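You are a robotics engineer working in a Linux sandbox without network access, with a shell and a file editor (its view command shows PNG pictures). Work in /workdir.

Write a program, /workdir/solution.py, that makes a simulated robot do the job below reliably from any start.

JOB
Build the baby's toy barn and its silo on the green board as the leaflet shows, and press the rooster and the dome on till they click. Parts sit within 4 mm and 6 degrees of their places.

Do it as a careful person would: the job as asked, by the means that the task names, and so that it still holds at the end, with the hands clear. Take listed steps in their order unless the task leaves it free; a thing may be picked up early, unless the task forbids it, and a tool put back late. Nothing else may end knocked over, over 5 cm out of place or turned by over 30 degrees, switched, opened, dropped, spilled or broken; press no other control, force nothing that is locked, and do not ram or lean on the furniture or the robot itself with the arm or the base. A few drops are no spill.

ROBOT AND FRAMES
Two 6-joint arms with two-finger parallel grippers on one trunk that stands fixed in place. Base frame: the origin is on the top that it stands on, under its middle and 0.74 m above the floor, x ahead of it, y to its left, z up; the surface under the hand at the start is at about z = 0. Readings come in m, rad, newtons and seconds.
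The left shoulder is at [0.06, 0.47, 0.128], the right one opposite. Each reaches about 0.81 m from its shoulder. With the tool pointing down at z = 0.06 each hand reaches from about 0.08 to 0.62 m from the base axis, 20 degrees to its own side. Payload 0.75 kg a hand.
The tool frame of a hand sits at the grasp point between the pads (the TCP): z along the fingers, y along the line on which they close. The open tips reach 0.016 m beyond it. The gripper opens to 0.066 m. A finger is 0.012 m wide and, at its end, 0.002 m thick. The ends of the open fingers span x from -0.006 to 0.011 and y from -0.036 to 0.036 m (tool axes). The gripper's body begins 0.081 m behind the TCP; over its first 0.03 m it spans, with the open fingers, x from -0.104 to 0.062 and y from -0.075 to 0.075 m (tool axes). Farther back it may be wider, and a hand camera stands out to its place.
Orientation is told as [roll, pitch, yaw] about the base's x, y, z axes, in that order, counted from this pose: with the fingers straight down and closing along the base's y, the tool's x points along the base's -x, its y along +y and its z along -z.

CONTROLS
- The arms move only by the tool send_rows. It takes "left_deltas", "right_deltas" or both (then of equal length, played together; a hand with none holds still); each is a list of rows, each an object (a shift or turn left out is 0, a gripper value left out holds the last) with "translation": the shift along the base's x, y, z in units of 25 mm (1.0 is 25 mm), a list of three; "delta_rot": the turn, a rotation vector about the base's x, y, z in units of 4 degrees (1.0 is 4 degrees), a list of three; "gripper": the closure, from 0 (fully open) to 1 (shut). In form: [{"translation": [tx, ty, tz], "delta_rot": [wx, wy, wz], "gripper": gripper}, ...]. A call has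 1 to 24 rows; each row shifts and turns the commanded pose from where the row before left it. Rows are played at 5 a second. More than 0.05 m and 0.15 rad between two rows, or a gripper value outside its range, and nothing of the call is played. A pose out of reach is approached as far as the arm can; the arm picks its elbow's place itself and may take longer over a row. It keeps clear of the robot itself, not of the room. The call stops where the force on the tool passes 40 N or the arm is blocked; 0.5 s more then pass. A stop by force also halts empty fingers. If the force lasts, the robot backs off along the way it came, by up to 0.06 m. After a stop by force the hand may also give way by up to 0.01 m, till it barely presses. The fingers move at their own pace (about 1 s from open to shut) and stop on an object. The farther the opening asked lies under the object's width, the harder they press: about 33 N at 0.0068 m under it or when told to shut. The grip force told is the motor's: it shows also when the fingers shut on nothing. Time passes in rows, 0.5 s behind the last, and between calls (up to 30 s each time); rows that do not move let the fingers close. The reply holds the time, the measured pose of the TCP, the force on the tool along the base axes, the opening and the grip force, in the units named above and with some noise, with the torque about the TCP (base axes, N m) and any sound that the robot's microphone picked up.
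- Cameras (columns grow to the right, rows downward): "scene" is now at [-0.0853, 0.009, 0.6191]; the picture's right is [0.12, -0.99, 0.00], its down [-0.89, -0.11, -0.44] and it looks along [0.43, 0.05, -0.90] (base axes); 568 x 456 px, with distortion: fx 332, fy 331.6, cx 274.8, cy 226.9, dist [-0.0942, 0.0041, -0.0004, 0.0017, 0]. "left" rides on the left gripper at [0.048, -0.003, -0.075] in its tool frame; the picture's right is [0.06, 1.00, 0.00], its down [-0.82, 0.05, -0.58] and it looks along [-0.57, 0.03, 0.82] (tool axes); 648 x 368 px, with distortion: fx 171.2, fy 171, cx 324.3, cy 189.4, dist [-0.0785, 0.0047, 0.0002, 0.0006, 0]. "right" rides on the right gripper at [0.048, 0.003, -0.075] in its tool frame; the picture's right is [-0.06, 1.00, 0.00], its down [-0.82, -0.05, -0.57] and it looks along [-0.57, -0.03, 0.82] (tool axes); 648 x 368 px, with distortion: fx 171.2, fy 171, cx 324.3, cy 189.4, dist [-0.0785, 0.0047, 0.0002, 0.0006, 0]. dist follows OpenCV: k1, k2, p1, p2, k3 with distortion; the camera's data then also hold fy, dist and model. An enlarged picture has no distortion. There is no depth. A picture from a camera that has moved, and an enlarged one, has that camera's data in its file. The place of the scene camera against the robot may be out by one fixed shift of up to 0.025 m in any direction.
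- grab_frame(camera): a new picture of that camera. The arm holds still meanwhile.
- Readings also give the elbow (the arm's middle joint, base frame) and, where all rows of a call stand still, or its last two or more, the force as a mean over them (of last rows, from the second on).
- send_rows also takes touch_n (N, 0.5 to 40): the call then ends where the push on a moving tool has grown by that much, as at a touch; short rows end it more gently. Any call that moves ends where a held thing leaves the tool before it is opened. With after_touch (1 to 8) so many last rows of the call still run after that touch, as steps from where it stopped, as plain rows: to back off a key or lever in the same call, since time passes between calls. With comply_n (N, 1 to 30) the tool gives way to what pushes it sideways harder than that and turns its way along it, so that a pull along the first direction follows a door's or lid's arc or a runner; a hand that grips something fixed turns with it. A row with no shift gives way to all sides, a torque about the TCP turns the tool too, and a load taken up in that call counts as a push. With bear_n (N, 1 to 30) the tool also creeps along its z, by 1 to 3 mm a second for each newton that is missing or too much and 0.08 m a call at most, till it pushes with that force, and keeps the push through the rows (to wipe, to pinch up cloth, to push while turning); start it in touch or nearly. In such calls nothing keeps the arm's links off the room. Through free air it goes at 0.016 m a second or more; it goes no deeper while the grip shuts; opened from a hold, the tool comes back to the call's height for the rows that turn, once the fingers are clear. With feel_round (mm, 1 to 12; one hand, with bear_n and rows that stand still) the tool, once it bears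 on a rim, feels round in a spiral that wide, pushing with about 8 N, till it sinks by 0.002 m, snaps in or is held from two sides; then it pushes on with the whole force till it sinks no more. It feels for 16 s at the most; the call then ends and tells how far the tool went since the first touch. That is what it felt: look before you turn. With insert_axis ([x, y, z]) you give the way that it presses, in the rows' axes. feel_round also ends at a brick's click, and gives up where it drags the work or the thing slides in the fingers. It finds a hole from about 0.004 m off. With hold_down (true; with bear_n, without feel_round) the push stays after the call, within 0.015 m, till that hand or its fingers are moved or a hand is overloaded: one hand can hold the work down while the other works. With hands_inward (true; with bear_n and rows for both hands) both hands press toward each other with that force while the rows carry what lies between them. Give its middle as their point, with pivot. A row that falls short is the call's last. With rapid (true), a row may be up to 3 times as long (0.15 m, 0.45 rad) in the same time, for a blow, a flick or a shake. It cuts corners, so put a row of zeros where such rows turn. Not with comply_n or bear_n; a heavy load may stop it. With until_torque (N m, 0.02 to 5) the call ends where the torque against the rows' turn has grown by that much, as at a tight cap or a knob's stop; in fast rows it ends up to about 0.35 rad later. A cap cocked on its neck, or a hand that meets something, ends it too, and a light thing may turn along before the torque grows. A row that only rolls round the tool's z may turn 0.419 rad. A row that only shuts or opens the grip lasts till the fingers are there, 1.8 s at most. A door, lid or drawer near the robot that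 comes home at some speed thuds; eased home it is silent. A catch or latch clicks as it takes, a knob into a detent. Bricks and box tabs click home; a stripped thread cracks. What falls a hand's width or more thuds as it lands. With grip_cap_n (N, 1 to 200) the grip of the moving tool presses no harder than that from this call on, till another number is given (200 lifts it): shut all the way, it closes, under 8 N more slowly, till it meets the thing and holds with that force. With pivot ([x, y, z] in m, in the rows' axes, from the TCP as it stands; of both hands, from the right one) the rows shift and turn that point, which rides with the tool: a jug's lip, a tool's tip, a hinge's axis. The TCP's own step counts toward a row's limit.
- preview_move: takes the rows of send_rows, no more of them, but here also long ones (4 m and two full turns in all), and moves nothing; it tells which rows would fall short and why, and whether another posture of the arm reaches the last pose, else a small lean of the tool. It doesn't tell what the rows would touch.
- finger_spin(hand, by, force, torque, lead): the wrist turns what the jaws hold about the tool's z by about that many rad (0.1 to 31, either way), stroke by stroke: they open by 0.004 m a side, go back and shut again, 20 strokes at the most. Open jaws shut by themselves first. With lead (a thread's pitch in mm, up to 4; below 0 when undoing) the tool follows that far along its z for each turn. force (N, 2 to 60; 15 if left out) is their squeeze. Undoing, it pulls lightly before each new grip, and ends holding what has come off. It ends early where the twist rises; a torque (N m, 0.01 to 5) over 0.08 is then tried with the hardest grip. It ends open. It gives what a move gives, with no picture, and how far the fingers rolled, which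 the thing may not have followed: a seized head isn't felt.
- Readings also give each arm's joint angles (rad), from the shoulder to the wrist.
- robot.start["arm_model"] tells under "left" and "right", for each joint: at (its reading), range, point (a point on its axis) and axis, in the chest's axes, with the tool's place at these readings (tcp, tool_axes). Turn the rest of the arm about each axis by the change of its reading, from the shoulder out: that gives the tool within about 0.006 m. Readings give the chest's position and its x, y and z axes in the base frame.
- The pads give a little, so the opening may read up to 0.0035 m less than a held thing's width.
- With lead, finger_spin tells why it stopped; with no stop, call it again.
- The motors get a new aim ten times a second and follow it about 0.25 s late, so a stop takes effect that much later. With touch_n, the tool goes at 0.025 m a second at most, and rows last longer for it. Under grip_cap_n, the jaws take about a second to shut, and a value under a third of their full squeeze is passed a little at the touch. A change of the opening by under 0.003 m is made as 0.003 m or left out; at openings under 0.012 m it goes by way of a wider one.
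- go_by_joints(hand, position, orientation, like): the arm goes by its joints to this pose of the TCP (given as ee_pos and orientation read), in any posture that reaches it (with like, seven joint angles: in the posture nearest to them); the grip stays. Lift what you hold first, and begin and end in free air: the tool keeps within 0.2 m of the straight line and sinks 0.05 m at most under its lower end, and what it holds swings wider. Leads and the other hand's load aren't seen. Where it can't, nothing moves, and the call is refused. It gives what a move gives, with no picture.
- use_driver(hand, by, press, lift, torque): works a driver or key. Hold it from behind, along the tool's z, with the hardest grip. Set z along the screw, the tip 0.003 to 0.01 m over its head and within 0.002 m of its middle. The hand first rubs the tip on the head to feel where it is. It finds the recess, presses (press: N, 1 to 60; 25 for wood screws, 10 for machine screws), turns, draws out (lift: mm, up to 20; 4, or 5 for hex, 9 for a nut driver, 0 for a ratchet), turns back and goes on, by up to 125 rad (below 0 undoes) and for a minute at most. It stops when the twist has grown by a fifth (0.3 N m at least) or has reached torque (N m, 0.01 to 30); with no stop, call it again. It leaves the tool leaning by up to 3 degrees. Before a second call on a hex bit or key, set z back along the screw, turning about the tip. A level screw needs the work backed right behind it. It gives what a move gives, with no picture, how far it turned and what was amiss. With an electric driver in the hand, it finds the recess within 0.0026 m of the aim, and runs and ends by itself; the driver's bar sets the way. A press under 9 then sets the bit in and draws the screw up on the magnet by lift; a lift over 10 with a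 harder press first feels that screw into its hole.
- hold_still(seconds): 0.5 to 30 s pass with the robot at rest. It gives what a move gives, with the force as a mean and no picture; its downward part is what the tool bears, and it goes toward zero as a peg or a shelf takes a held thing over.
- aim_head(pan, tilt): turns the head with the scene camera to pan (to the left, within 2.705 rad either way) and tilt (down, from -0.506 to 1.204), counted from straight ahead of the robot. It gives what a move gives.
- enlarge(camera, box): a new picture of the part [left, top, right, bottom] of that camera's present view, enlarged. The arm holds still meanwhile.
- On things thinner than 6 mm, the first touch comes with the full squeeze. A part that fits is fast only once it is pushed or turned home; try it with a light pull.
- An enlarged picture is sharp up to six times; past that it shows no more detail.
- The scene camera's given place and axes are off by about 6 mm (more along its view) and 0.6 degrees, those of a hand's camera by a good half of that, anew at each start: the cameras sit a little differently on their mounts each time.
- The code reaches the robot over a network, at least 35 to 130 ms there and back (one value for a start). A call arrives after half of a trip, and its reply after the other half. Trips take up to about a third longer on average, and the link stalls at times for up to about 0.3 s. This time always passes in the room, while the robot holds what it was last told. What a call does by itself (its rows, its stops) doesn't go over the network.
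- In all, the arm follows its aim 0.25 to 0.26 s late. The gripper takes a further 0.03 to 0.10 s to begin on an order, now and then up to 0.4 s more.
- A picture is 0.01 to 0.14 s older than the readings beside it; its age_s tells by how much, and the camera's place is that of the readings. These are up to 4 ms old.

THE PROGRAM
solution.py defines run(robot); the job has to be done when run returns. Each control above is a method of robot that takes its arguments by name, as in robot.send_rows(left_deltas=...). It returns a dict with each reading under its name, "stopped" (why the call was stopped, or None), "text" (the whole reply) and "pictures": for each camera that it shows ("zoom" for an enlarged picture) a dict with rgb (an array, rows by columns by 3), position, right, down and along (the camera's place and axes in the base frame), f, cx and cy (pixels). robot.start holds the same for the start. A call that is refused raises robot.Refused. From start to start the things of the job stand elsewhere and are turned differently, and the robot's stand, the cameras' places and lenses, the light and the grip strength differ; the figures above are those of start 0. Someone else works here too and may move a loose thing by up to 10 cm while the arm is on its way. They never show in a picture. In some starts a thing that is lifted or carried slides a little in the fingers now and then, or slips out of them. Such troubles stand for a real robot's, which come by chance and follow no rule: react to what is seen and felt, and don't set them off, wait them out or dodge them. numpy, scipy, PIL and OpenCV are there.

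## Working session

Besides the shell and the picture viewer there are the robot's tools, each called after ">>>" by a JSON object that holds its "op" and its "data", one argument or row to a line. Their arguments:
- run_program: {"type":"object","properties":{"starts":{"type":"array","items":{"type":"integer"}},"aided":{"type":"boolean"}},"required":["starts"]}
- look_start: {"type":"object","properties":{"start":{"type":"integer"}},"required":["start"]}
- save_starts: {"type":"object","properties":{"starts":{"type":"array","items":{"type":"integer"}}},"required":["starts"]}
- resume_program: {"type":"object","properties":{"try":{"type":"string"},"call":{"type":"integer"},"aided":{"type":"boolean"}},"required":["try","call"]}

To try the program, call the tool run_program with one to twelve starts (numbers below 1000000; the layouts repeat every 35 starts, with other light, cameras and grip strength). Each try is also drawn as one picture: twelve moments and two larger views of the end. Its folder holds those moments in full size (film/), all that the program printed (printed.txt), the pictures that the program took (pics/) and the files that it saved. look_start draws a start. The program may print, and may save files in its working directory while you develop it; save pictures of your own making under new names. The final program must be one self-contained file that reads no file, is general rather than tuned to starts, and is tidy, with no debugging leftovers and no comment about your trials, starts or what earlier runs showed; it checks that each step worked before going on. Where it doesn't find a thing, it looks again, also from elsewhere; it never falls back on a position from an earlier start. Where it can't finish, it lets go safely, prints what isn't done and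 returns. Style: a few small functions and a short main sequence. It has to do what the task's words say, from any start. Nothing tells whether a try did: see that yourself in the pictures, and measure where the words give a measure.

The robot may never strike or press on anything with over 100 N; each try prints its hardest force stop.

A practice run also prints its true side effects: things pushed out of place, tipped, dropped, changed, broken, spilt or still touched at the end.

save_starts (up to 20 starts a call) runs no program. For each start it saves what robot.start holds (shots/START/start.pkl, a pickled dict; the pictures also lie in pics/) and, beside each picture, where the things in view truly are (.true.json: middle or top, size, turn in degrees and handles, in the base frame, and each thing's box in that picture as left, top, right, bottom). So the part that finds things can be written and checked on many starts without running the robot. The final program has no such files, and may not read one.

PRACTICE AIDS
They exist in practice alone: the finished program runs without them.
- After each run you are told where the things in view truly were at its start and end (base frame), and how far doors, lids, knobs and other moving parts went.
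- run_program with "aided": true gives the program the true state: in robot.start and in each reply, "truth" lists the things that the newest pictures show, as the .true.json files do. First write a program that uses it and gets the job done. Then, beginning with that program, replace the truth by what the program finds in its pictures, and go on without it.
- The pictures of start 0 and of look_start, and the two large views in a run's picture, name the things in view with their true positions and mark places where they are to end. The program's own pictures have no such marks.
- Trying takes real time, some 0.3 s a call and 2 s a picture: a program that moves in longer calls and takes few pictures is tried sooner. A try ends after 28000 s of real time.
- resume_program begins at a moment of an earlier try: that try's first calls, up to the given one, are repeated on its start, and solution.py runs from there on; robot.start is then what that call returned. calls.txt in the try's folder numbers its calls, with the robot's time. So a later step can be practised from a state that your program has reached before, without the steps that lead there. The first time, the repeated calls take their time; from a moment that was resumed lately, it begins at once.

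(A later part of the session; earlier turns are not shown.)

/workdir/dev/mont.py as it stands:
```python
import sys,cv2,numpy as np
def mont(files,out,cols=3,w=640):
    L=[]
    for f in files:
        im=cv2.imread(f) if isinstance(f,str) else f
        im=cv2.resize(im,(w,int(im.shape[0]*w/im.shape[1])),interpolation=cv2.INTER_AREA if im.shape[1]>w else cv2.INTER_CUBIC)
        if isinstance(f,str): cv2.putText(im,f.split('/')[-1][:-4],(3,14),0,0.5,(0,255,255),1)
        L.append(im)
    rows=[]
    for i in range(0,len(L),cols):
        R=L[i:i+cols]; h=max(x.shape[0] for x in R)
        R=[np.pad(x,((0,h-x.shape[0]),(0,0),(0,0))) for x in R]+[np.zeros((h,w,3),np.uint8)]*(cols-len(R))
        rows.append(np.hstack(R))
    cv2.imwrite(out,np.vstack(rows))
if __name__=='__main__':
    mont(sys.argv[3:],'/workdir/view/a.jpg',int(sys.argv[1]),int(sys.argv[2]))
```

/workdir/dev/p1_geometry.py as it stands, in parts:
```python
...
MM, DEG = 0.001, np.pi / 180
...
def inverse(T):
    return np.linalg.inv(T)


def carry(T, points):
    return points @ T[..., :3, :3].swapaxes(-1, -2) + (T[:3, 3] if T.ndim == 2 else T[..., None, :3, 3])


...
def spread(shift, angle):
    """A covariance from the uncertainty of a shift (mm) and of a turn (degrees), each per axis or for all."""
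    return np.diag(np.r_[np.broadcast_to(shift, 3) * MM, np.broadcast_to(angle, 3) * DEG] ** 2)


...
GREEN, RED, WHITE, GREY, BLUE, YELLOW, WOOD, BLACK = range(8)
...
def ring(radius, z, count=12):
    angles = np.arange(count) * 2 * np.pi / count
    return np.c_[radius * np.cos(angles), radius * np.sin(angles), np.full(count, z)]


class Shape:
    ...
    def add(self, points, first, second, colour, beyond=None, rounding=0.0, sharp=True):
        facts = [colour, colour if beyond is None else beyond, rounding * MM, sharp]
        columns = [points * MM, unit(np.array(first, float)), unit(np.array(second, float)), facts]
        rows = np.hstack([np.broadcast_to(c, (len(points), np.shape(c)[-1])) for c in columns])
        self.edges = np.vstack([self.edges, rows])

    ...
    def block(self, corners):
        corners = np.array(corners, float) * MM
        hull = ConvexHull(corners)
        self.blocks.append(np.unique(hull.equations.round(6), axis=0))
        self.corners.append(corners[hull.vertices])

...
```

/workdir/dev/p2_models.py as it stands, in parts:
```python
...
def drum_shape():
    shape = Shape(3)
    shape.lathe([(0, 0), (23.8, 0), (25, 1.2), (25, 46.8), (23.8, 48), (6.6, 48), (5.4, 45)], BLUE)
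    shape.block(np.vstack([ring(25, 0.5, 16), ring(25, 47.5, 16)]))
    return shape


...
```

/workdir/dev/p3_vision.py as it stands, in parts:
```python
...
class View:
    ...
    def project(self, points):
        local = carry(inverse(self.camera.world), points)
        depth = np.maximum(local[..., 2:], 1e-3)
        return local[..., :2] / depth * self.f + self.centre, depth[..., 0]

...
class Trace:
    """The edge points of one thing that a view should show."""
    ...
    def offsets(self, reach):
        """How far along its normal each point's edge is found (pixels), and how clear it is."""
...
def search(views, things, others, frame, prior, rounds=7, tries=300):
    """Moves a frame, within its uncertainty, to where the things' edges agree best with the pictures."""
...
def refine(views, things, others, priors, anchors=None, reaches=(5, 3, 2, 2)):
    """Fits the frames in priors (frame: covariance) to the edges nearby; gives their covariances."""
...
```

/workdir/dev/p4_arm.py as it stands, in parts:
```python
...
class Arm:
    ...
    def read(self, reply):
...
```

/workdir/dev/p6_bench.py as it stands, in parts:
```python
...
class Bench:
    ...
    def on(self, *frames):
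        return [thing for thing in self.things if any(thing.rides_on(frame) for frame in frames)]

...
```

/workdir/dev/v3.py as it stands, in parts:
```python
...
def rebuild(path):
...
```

```bash
cd /workdir; grep -v "^L[0-9]" runs/017_start29/printed.txt | sed -n '/STEP 10/,/STEP 13/p' | cut -c1-220; ls runs/017_start29/film
```

```text
==== STEP 10 rooster call 464 t550
LEG rooster right cost 7.7 passed True spot False axis [-0.  -1.   0.2] [ 0.  10.4  1.6]
     settle 0 y0.7
     settle 0 x0.6
   miss [ 0.9  1.4 17.3  0.1  0.1 -0.4]
     settle 3 y3.6 y1.7 y1.5 y1.0
   miss [-0.   0.4 -0.7 -0.2  1.1  0. ]
   sunk [ 0.6  0.4 -3.2 -0.3  1.   0. ] F [-2.4  4.3  0.1]
   push 0 [ 0.2  0.1  1.8 -0.3  1.   0.1] F [ 1.9 -6.1  9.5]
   push 3 [-0.3  0.1  1.5 -0.1  0.4 -0.5] F [ 2.6 -6.5 15.4]
   push 6 [-0.5  0.5  1.4  0.   0.4 -0.6] F [ 1.3 -6.  17.1]
   push 9 [-1.2  0.9  1.4  0.2  0.4 -0.6] F [-1.2 -3.7 17.6]
  SOUND heard: snap
   push 12 [-1.8  0.5  0.7  0.2  0.6 -1.1] F [-1.2 -4.8 20.5]
PLACED rooster [-0.1  0.   0.7  0.1 -0.2 -0.4]
==== STEP 11 drum call 514 t620
LEG drum right cost 0.7 passed False spot False axis [-0.5  0.4 -0.8] [ 1.6 -1.3 41.1]
     settle 0 y-0.2
   miss [-0.4  0.2 20.9 -0.9 -0.1 -0.3]
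     settle 0 z-0.7
   miss [ 0.1  0.4 -0.7  0.2  0.2  0.1]
   sunk [ 1.1 -0.1 -7.6 -0.8  0.3 -0.2] F [0.1 0.3 1.8]
   lower [ 1.1 -0.1 99.7 -0.8  0.3 -0.2] F [0.1 0.3 1.8]
   lower [ 0.3 -0.1 69.  -0.2  0.  -0.2] F [1.4 0.6 2.7]
   lower [ 0.6 -0.1 38.5 -0.3 -0.7  0. ] F [0.5 0.5 2.4]
   lower [ 0.8 -0.4  9.8  0.  -0.5 -0.1] F [1.1 1.2 3.1]
   lower [ 0.5  0.3  0.2 -0.  -0.5 -0.2] F [-1.4 -4.1  6.8]
PLACED drum [ 0.4  0.2  0.1 -0.2 -0.  -0.2]
==== STEP 12 drum call 551 t665
LEG drum right cost 0.1 passed False spot False axis [-0.1  0.2 -1. ] [ 2.  -3.4 40.3]
     settle 0 y0.6
   miss [-0.8 -1.1 17.2 -1.  -0.2  0.2]
     settle 1 y-2.2 y-0.3
   miss [ 0.4 -1.   0.6 -1.  -0.3 -0.2]
     settle 4 y-1.9 y-1.4 a-1.0 x1.6 a-0.9
   miss [ 0.2 -0.   1.2 -0.8 -0.3 -0.1]
   sunk [-1.8  2.8 -0.2 -1.1  0.  -0.3] F [-2.  -3.8  9. ]
   miss [-1.6  1.8  0.1 -2.   0.5  0.1]
     settle 25 y3.5 y2.2 a-2.0 a-2.2 a-2.1 a-2.0 a-1.9 a-1.9 a-1.9 a-1.9 a-1.9 a-1.9 a-1.8 a-1.8 a-1.9 a-1.9 a-1.8 a-1.9 a-1.9 a-1.9 a-1.8 a-1.8 a-1.8 a-1.8 a-1.8 a-1.7
   miss [-0.8  0.6  1.2 -0.6  0.7 -0.1]
     settle 3 x-1.6 y-1.1 y1.3 x0.9
   miss [ 0.5 -0.   0.  -0.4  0.5  0.1]
   sunk [-0.   1.1 -1.6 -0.8  0.6  0.1] F [-3.3 -4.6  6.2]
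   miss [ 0.4  2.4  1.  -1.3  0.8  0.3]
     settle 25 y4.8 a-1.7 a-1.6 a-1.7 a-1.7 a-1.7 a-1.7 a-1.7 a-1.7 a-1.6 a-1.6 a-1.6 a-1.6 a-1.5 a-1.5 a-1.7 a-1.6 a-1.6 a-1.6 a-1.5 a-1.5 y1.4 a-1.3 a-1.4 a-1.4 a-1.4
   miss [-0.4  0.3  0.8 -0.7  0.8  0.4]
   sunk [-0.6 -0.1 -4.9 -1.2  1.3  0.2] F [-0.5 -0.3  0.9]
   lower [-0.6 -0.1 54.3 -1.2  1.3  0.2] F [-0.5 -0.3  0.9]
   lower [-0.  -0.4 26.9 -0.3 -0.2 -0. ] F [1.8 0.2 2.5]
   lower [0.1 0.5 0.3 0.5 0.3 0.1] F [-0.9 -1.2  8.2]
PLACED drum [0.2 0.4 0.2 0.5 0.4 0.1]
==== STEP 13 dome call 656 t769
00_494s.png
01_521s.png
02_548s.png
03_578s.png
04_609s.png
05_643s.png
06_643s.png
07_679s.png
08_715s.png
09_753s.png
10_794s.png
11_809s.png
```

View /workdir/runs/017_start29/film.png

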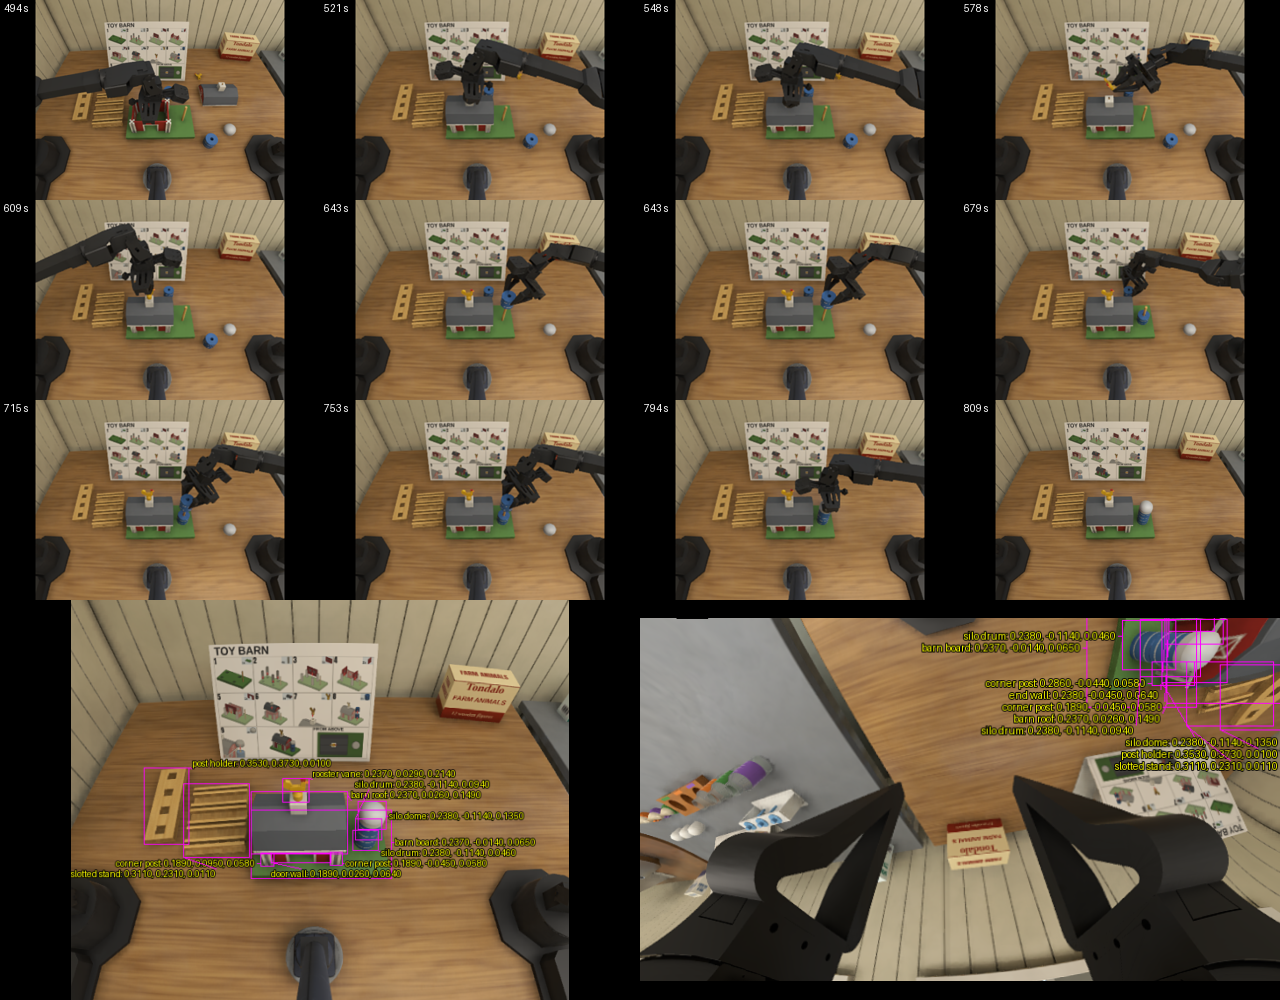

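```bash
cd /workdir; sed -n '/STEP 12/,/STEP 13/p' runs/017_start29/printed.txt | grep -v settle | cut -c1-200 | head -24; python3 dev/mont.py 2 900 runs/017_start29/L0{24,33,35,36,38,39}.jpg
```

```text
==== STEP 12 drum call 551 t665
LEG drum right cost 0.1 passed False spot False axis [-0.1  0.2 -1. ] [ 2.  -3.4 40.3]
L030 c555 t675 r cpu0.2 hand[0.8 0.1 -0.8 0.2 0.  0. ] drum[-0.2 -0.  0.3 0.  0. -0.1]0.81/170
L031 c558 t677 r cpu0.2 hand[0.1 0.3 0.2 0. 0. 0. ] drum[-0.1 0.  0.1 -0. -0.1 0. ]0.86/197
L032 c563 t683 r cpu0.1 hand[0.3 0.3 0.6 0. 0. 0.1] drum[-3.1 -0.1 0.7 0. -3.3 -0. ]0.72/199
L033 c566 t686 r cpu1.0 hand[0. -0.3 -1.4 -0.1 0.4 -0.1] board[0.1 -0.  0.1 0.  0. -0. ]0.89/289 drum[-0.5 0. -0.6 -0.3 -0.8 -0.1]0.79/204
   miss [-0.8 -1.1 17.2 -1.  -0.2  0.2]
L034 c570 t690 r cpu0.5 hand[0.1 0.2 1. -0.1 0.2 -0. ] board[-0.1 0.1 -0.1 0. -0.  0. ]0.68/82 drum[-1.2 -0.  0.5 0. -1.2 -0. ]0.79/206
   miss [ 0.4 -1.   0.6 -1.  -0.3 -0.2]
L035 c576 t695 r cpu0.5 hand[-0.  0.1 0.3 0.1 0. -0. ] board[0. -0. -0. -0. -0. -0.]0.68/79 drum[-0. -0. 0. 0. -0. 0.]0.78/206
   miss [ 0.2 -0.   1.2 -0.8 -0.3 -0.1]
L036 c579 t697 r cpu0.5 hand[-0.6 0. -0.1 -0.1 0.  0.1] board[-0.1 0. -0.  0.  0. -0. ]0.75/69 drum[1.6 -0.1 -0.9 0. -0.1 -0. ]0.79/161
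   sunk [-1.8  2.8 -0.2 -1.1  0.  -0.3] F [-2.  -3.8  9. ]
   miss [-1.6  1.8  0.1 -2.   0.5  0.1]
L037 c607 t724 r cpu0.5 hand[-0.2 -0.4 -0. -0. -0.2 -0.1] board[0.1 0.  0.  0. -0.  0. ]0.69/80 drum[1.3 -0.1 -0.2 0.1 1.3 0. ]0.87/206
   miss [-0.8  0.6  1.2 -0.6  0.7 -0.1]
L038 c612 t728 r cpu0.5 hand[-0.  0.1 -0.1 0.1 -0.1 0. ] board[0. -0. -0. 0. -0. -0.]0.68/82 drum[0.1 0.1 -0.3 -0.  0.  0. ]0.88/205
   miss [ 0.5 -0.   0.  -0.4  0.5  0.1]
L039 c615 t730 r cpu0.5 hand[-0.2 0.2 0.1 -0. -0.1 -0.1] board[-0. 0. 0. 0. 0. -0.]0.75/75 drum[0.1 0. -0.1 0. -0.1 0. ]0.87/207
   sunk [-0.   1.1 -1.6 -0.8  0.6  0.1] F [-3.3 -4.6  6.2]
   miss [ 0.4  2.4  1.  -1.3  0.8  0.3]
L040 c643 t757 r cpu0.5 hand[0.2 0. -0.1 0.  0.  0. ] board[0.1 -0. -0.  0. -0.  0. ]0.67/81 drum[0.7 0. -0.1 -0.  0.7 -0. ]0.86/205
   miss [-0.4  0.3  0.8 -0.7  0.8  0.4]
L041 c646 t759 r cpu0.6 hand[-0.5 -0.3 0.1 0. -0. -0.1] board[-0.1 0.  0. -0. -0.  0. ]0.80/69 drum[0.  0. -0. -0.  0.1 0. ]0.82/205
```

View /workdir/view/a.jpg

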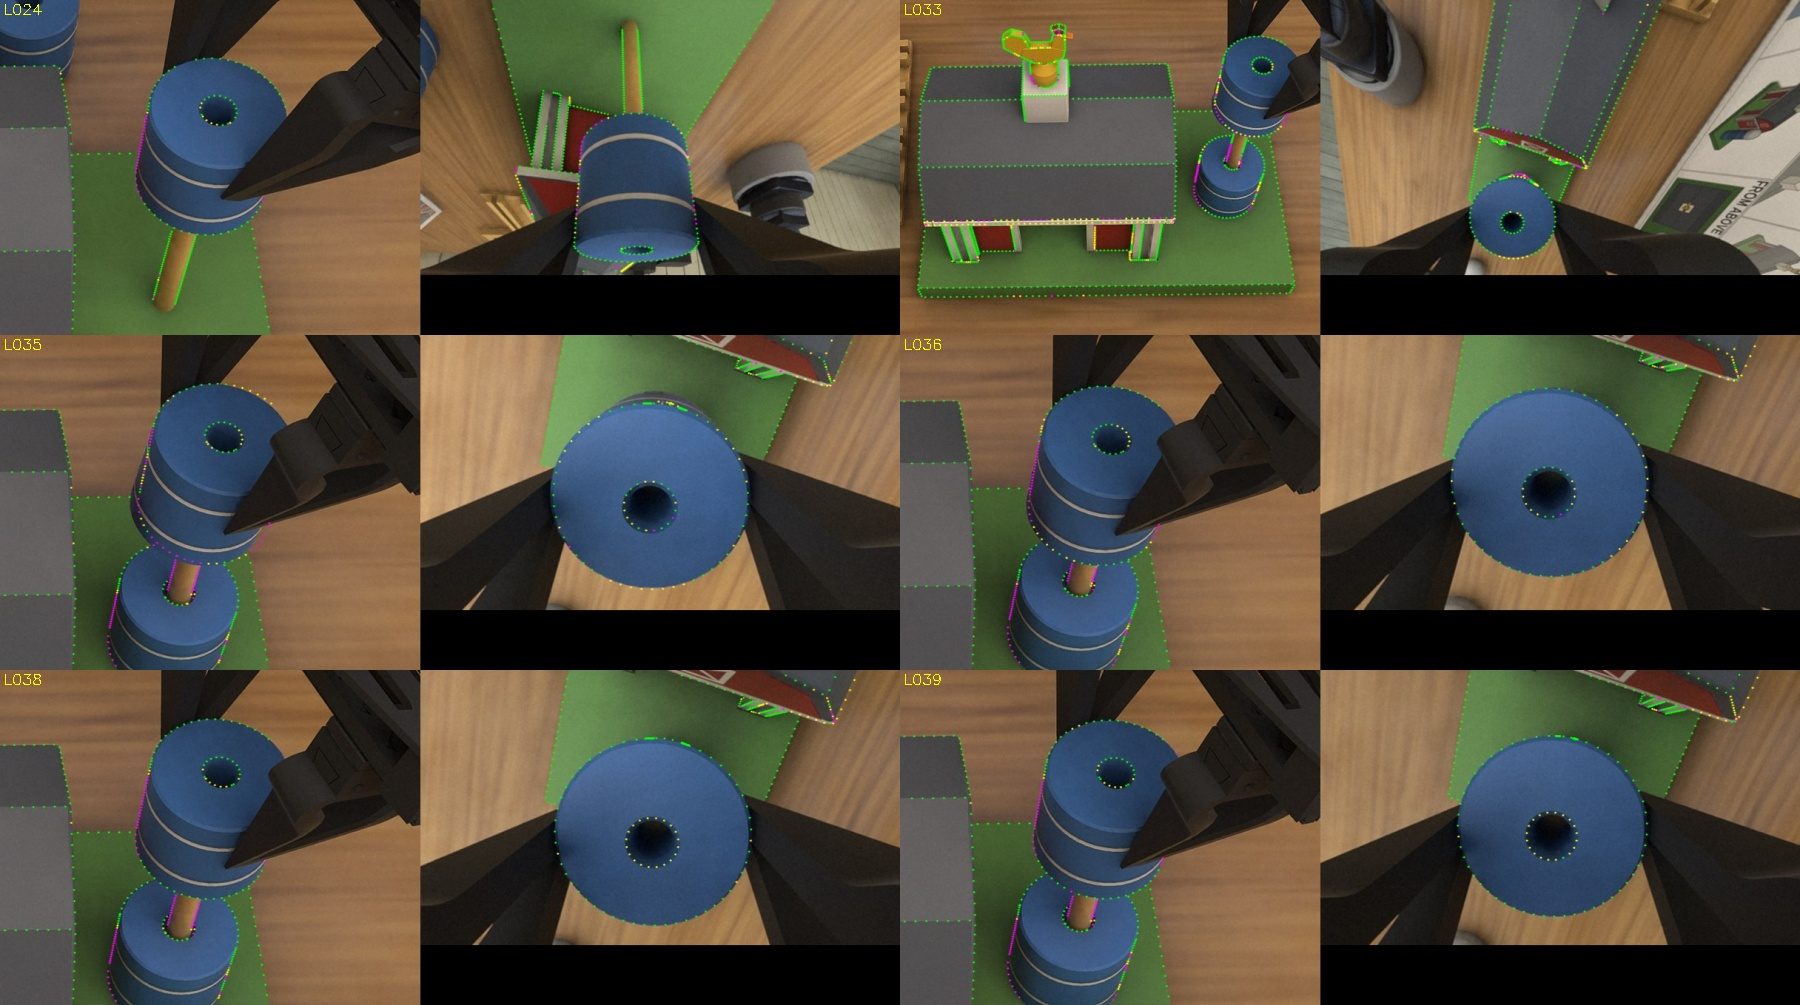

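```bash
cd /workdir; cat > dev/v6.py <<'E'
exec(open('/workdir/dev/v3.py').read().split("if __name__")[0])
ims=[]
for n in (24,38):
    fs,hand,views,screens,loose=rebuild(f'runs/017_start29/L{n:03d}.pkl')
    D=[f for f in loose if f.name=='drum'][0]
    pr={hand:spread(1,.3),**loose}; refine(views,[f for f in fs if f.name in('drum','board','roof')],screens,pr)
    for v in views:
        # unwrap the drum
        th=np.linspace(0,2*np.pi,360); zs=np.linspace(48,0,193)
        P=np.stack([25*np.cos(th)[None]+0*zs[:,None],25*np.sin(th)[None]+0*zs[:,None],zs[:,None]+0*th[None]],-1)*MM
        px,_=v.project(carry(D.world,P.reshape(-1,3))); im=cv2.remap(v.rgb[...,::-1],px.reshape(193,360,2).astype(np.float32),None,cv2.INTER_LINEAR)
        eye=carry(inverse(D.world),v.camera.place); a=int(np.arctan2(eye[1],eye[0])%(2*np.pi)/2/np.pi*360)
        prof=np.roll(im,20-a,1)[:,:40,2].mean(1); on=prof>(prof.max()+np.median(prof))/2
        print(n,zs[1:][np.diff(on.astype(int))!=0]+.125)
    v=views[0]; ims+=[v.rgb[...,::-1],cv2.cvtColor((v.colours[...,BLUE]*255).astype(np.uint8),8),cv2.cvtColor((v.colours[...,WHITE]*255).astype(np.uint8),8)]
    t=Trace(v,D,screens); off,cl=t.offsets(3); p=(t.pixels-4*t.normals)[cl==0].astype(int); print(v.tones[p[:,1],p[:,0]][::6].T)
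mont(ims,'view/a.jpg',3,500)
E
python3 dev/v6.py
```

```text
24 [36.12 34.12 12.62 10.38  0.38]
24 [36.88 34.88 12.62 10.62]
[[ 3.99  3.96  4.06  4.18  4.22]
 [ 0.15 -0.03  0.1  -0.1  -0.33]
 [-0.09  0.12  0.01  0.19  0.28]]
38 [36.12 34.12 12.38 10.38]
38 [37.88 37.62 34.12]
[[ 3.88  4.08  4.55  4.19]
 [ 0.11 -0.03  0.05 -0.13]
 [ 0.03  0.13 -0.01  0.21]]
```

View /workdir/view/a.jpg

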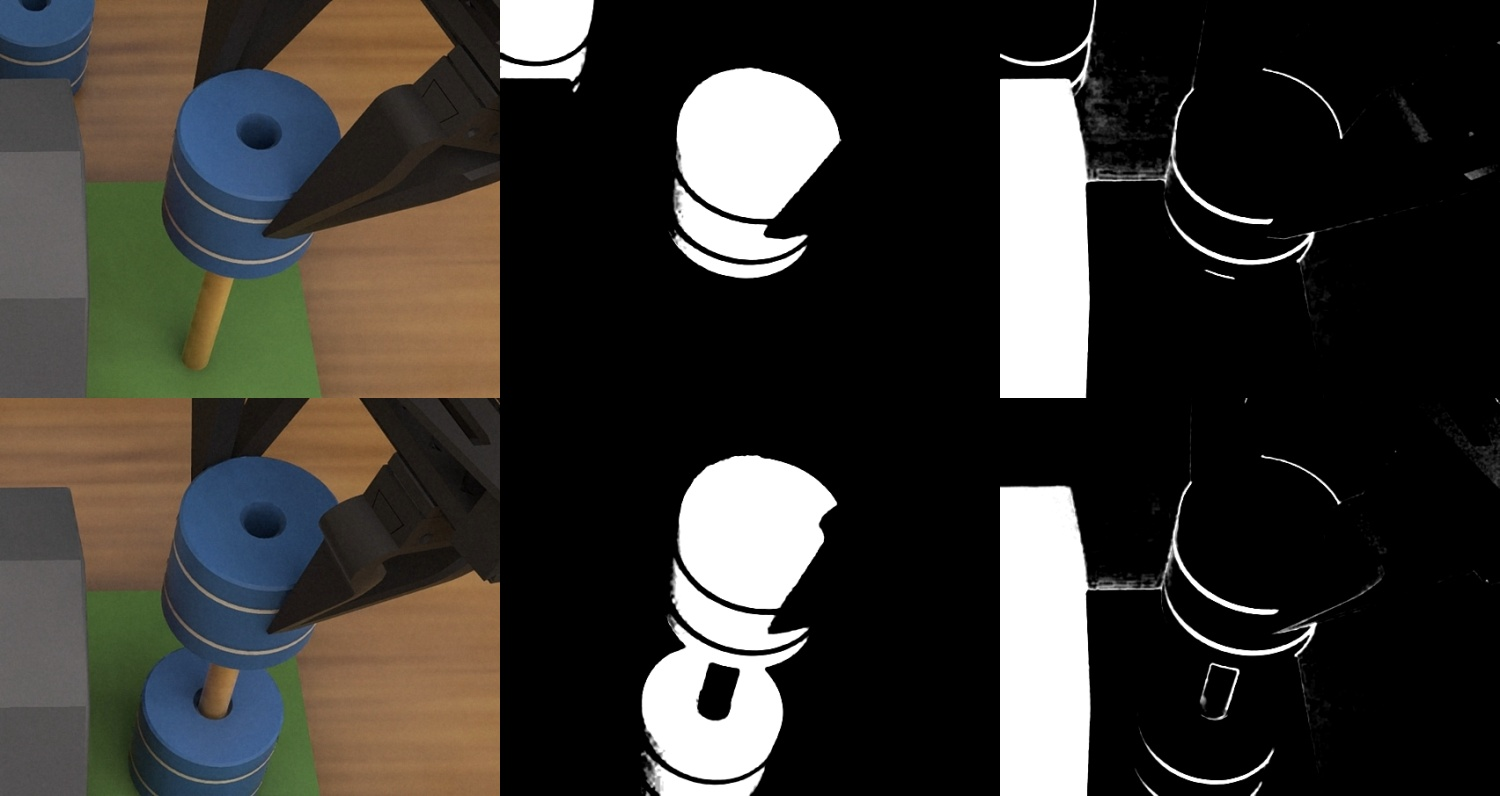

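```bash
cd /workdir; python3 - <<'E'
p='dev/p2_models.py'; s=open(p).read()
s=s.replace('''    shape.block(np.vstack([ring(25, 0.5, 16)''','''    for stripe, side in itertools.product((12, 36), (1, -1)):
        shape.add(ring(25.2, stripe + side, 30), ring(1, -0.02 * side, 30), ring(1, 0.02 * side, 30), WHITE, BLUE)
    shape.block(np.vstack([ring(25, 0.5, 16)''')
open(p,'w').write(s)
E
cat > dev/v7.py <<'E'
exec(open('/workdir/dev/v3.py').read().split("if __name__")[0])
ims=[]
for n in (8,9,11):
    fs,hand,views,screens,loose=rebuild(f'runs/016_start29/L{n:03d}.pkl')
    D=[f for f in loose if f.name=='rooster'][0]
    pr={hand:spread(1,.3),D:spread(1,2)}
    for k in range(2):
        search(views,[D],screens,D,pr[D]); refine(views,[D],screens,pr)
    v=views[1]; eye=carry(inverse(D.world),v.camera.place); print(eye*1000)
    xs=np.arange(-28,24,.1); zs=np.arange(56,-4,-.1)
    P=np.stack([xs[None]+0*zs[:,None],np.sign(eye[1])*2.5+0*xs[None]+0*zs[:,None],zs[:,None]+0*xs[None]],-1)*MM
    px,_=v.project(carry(D.world,P.reshape(-1,3))); im=cv2.remap(v.rgb[...,::-1],px.reshape(len(zs),len(xs),2).astype(np.float32),None,cv2.INTER_CUBIC)
    im=cv2.convertScaleAbs(im,alpha=1.4)
    for x in range(-25,25,5): cv2.line(im,((x+28)*10,0),((x+28)*10,8),(255,255,255)); cv2.putText(im,str(x),((x+28)*10-8,20),0,.35,(255,255,255))
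    for z in range(0,55,5): cv2.line(im,(0,(56-z)*10),(8,(56-z)*10),(255,255,255)); cv2.putText(im,str(z),(10,(56-z)*10+3),0,.35,(255,255,255))
    body = [(-6.3, 18), (5.3, 17.3), (13, 23), (14.4, 30.3), (14.5, 44), (11.3, 46.8), (8, 44), (5.9, 34),(-7.3, 33.5), (-11, 44), (-18, 46.7), (-23.5, 42), (-23.7, 33.4)]
    cv2.polylines(im,[np.int32([((x+28)*10,(56-z)*10) for x,z in body])],True,(255,0,0),1)
    ims.append(im)
mont(ims,'view/a.jpg',3,520)
E
python3 dev/v7.py
```

```text
[ -5.37 147.38  33.08]
[ -3.91 116.27  34.73]
[-3.58 88.5  39.14]
```

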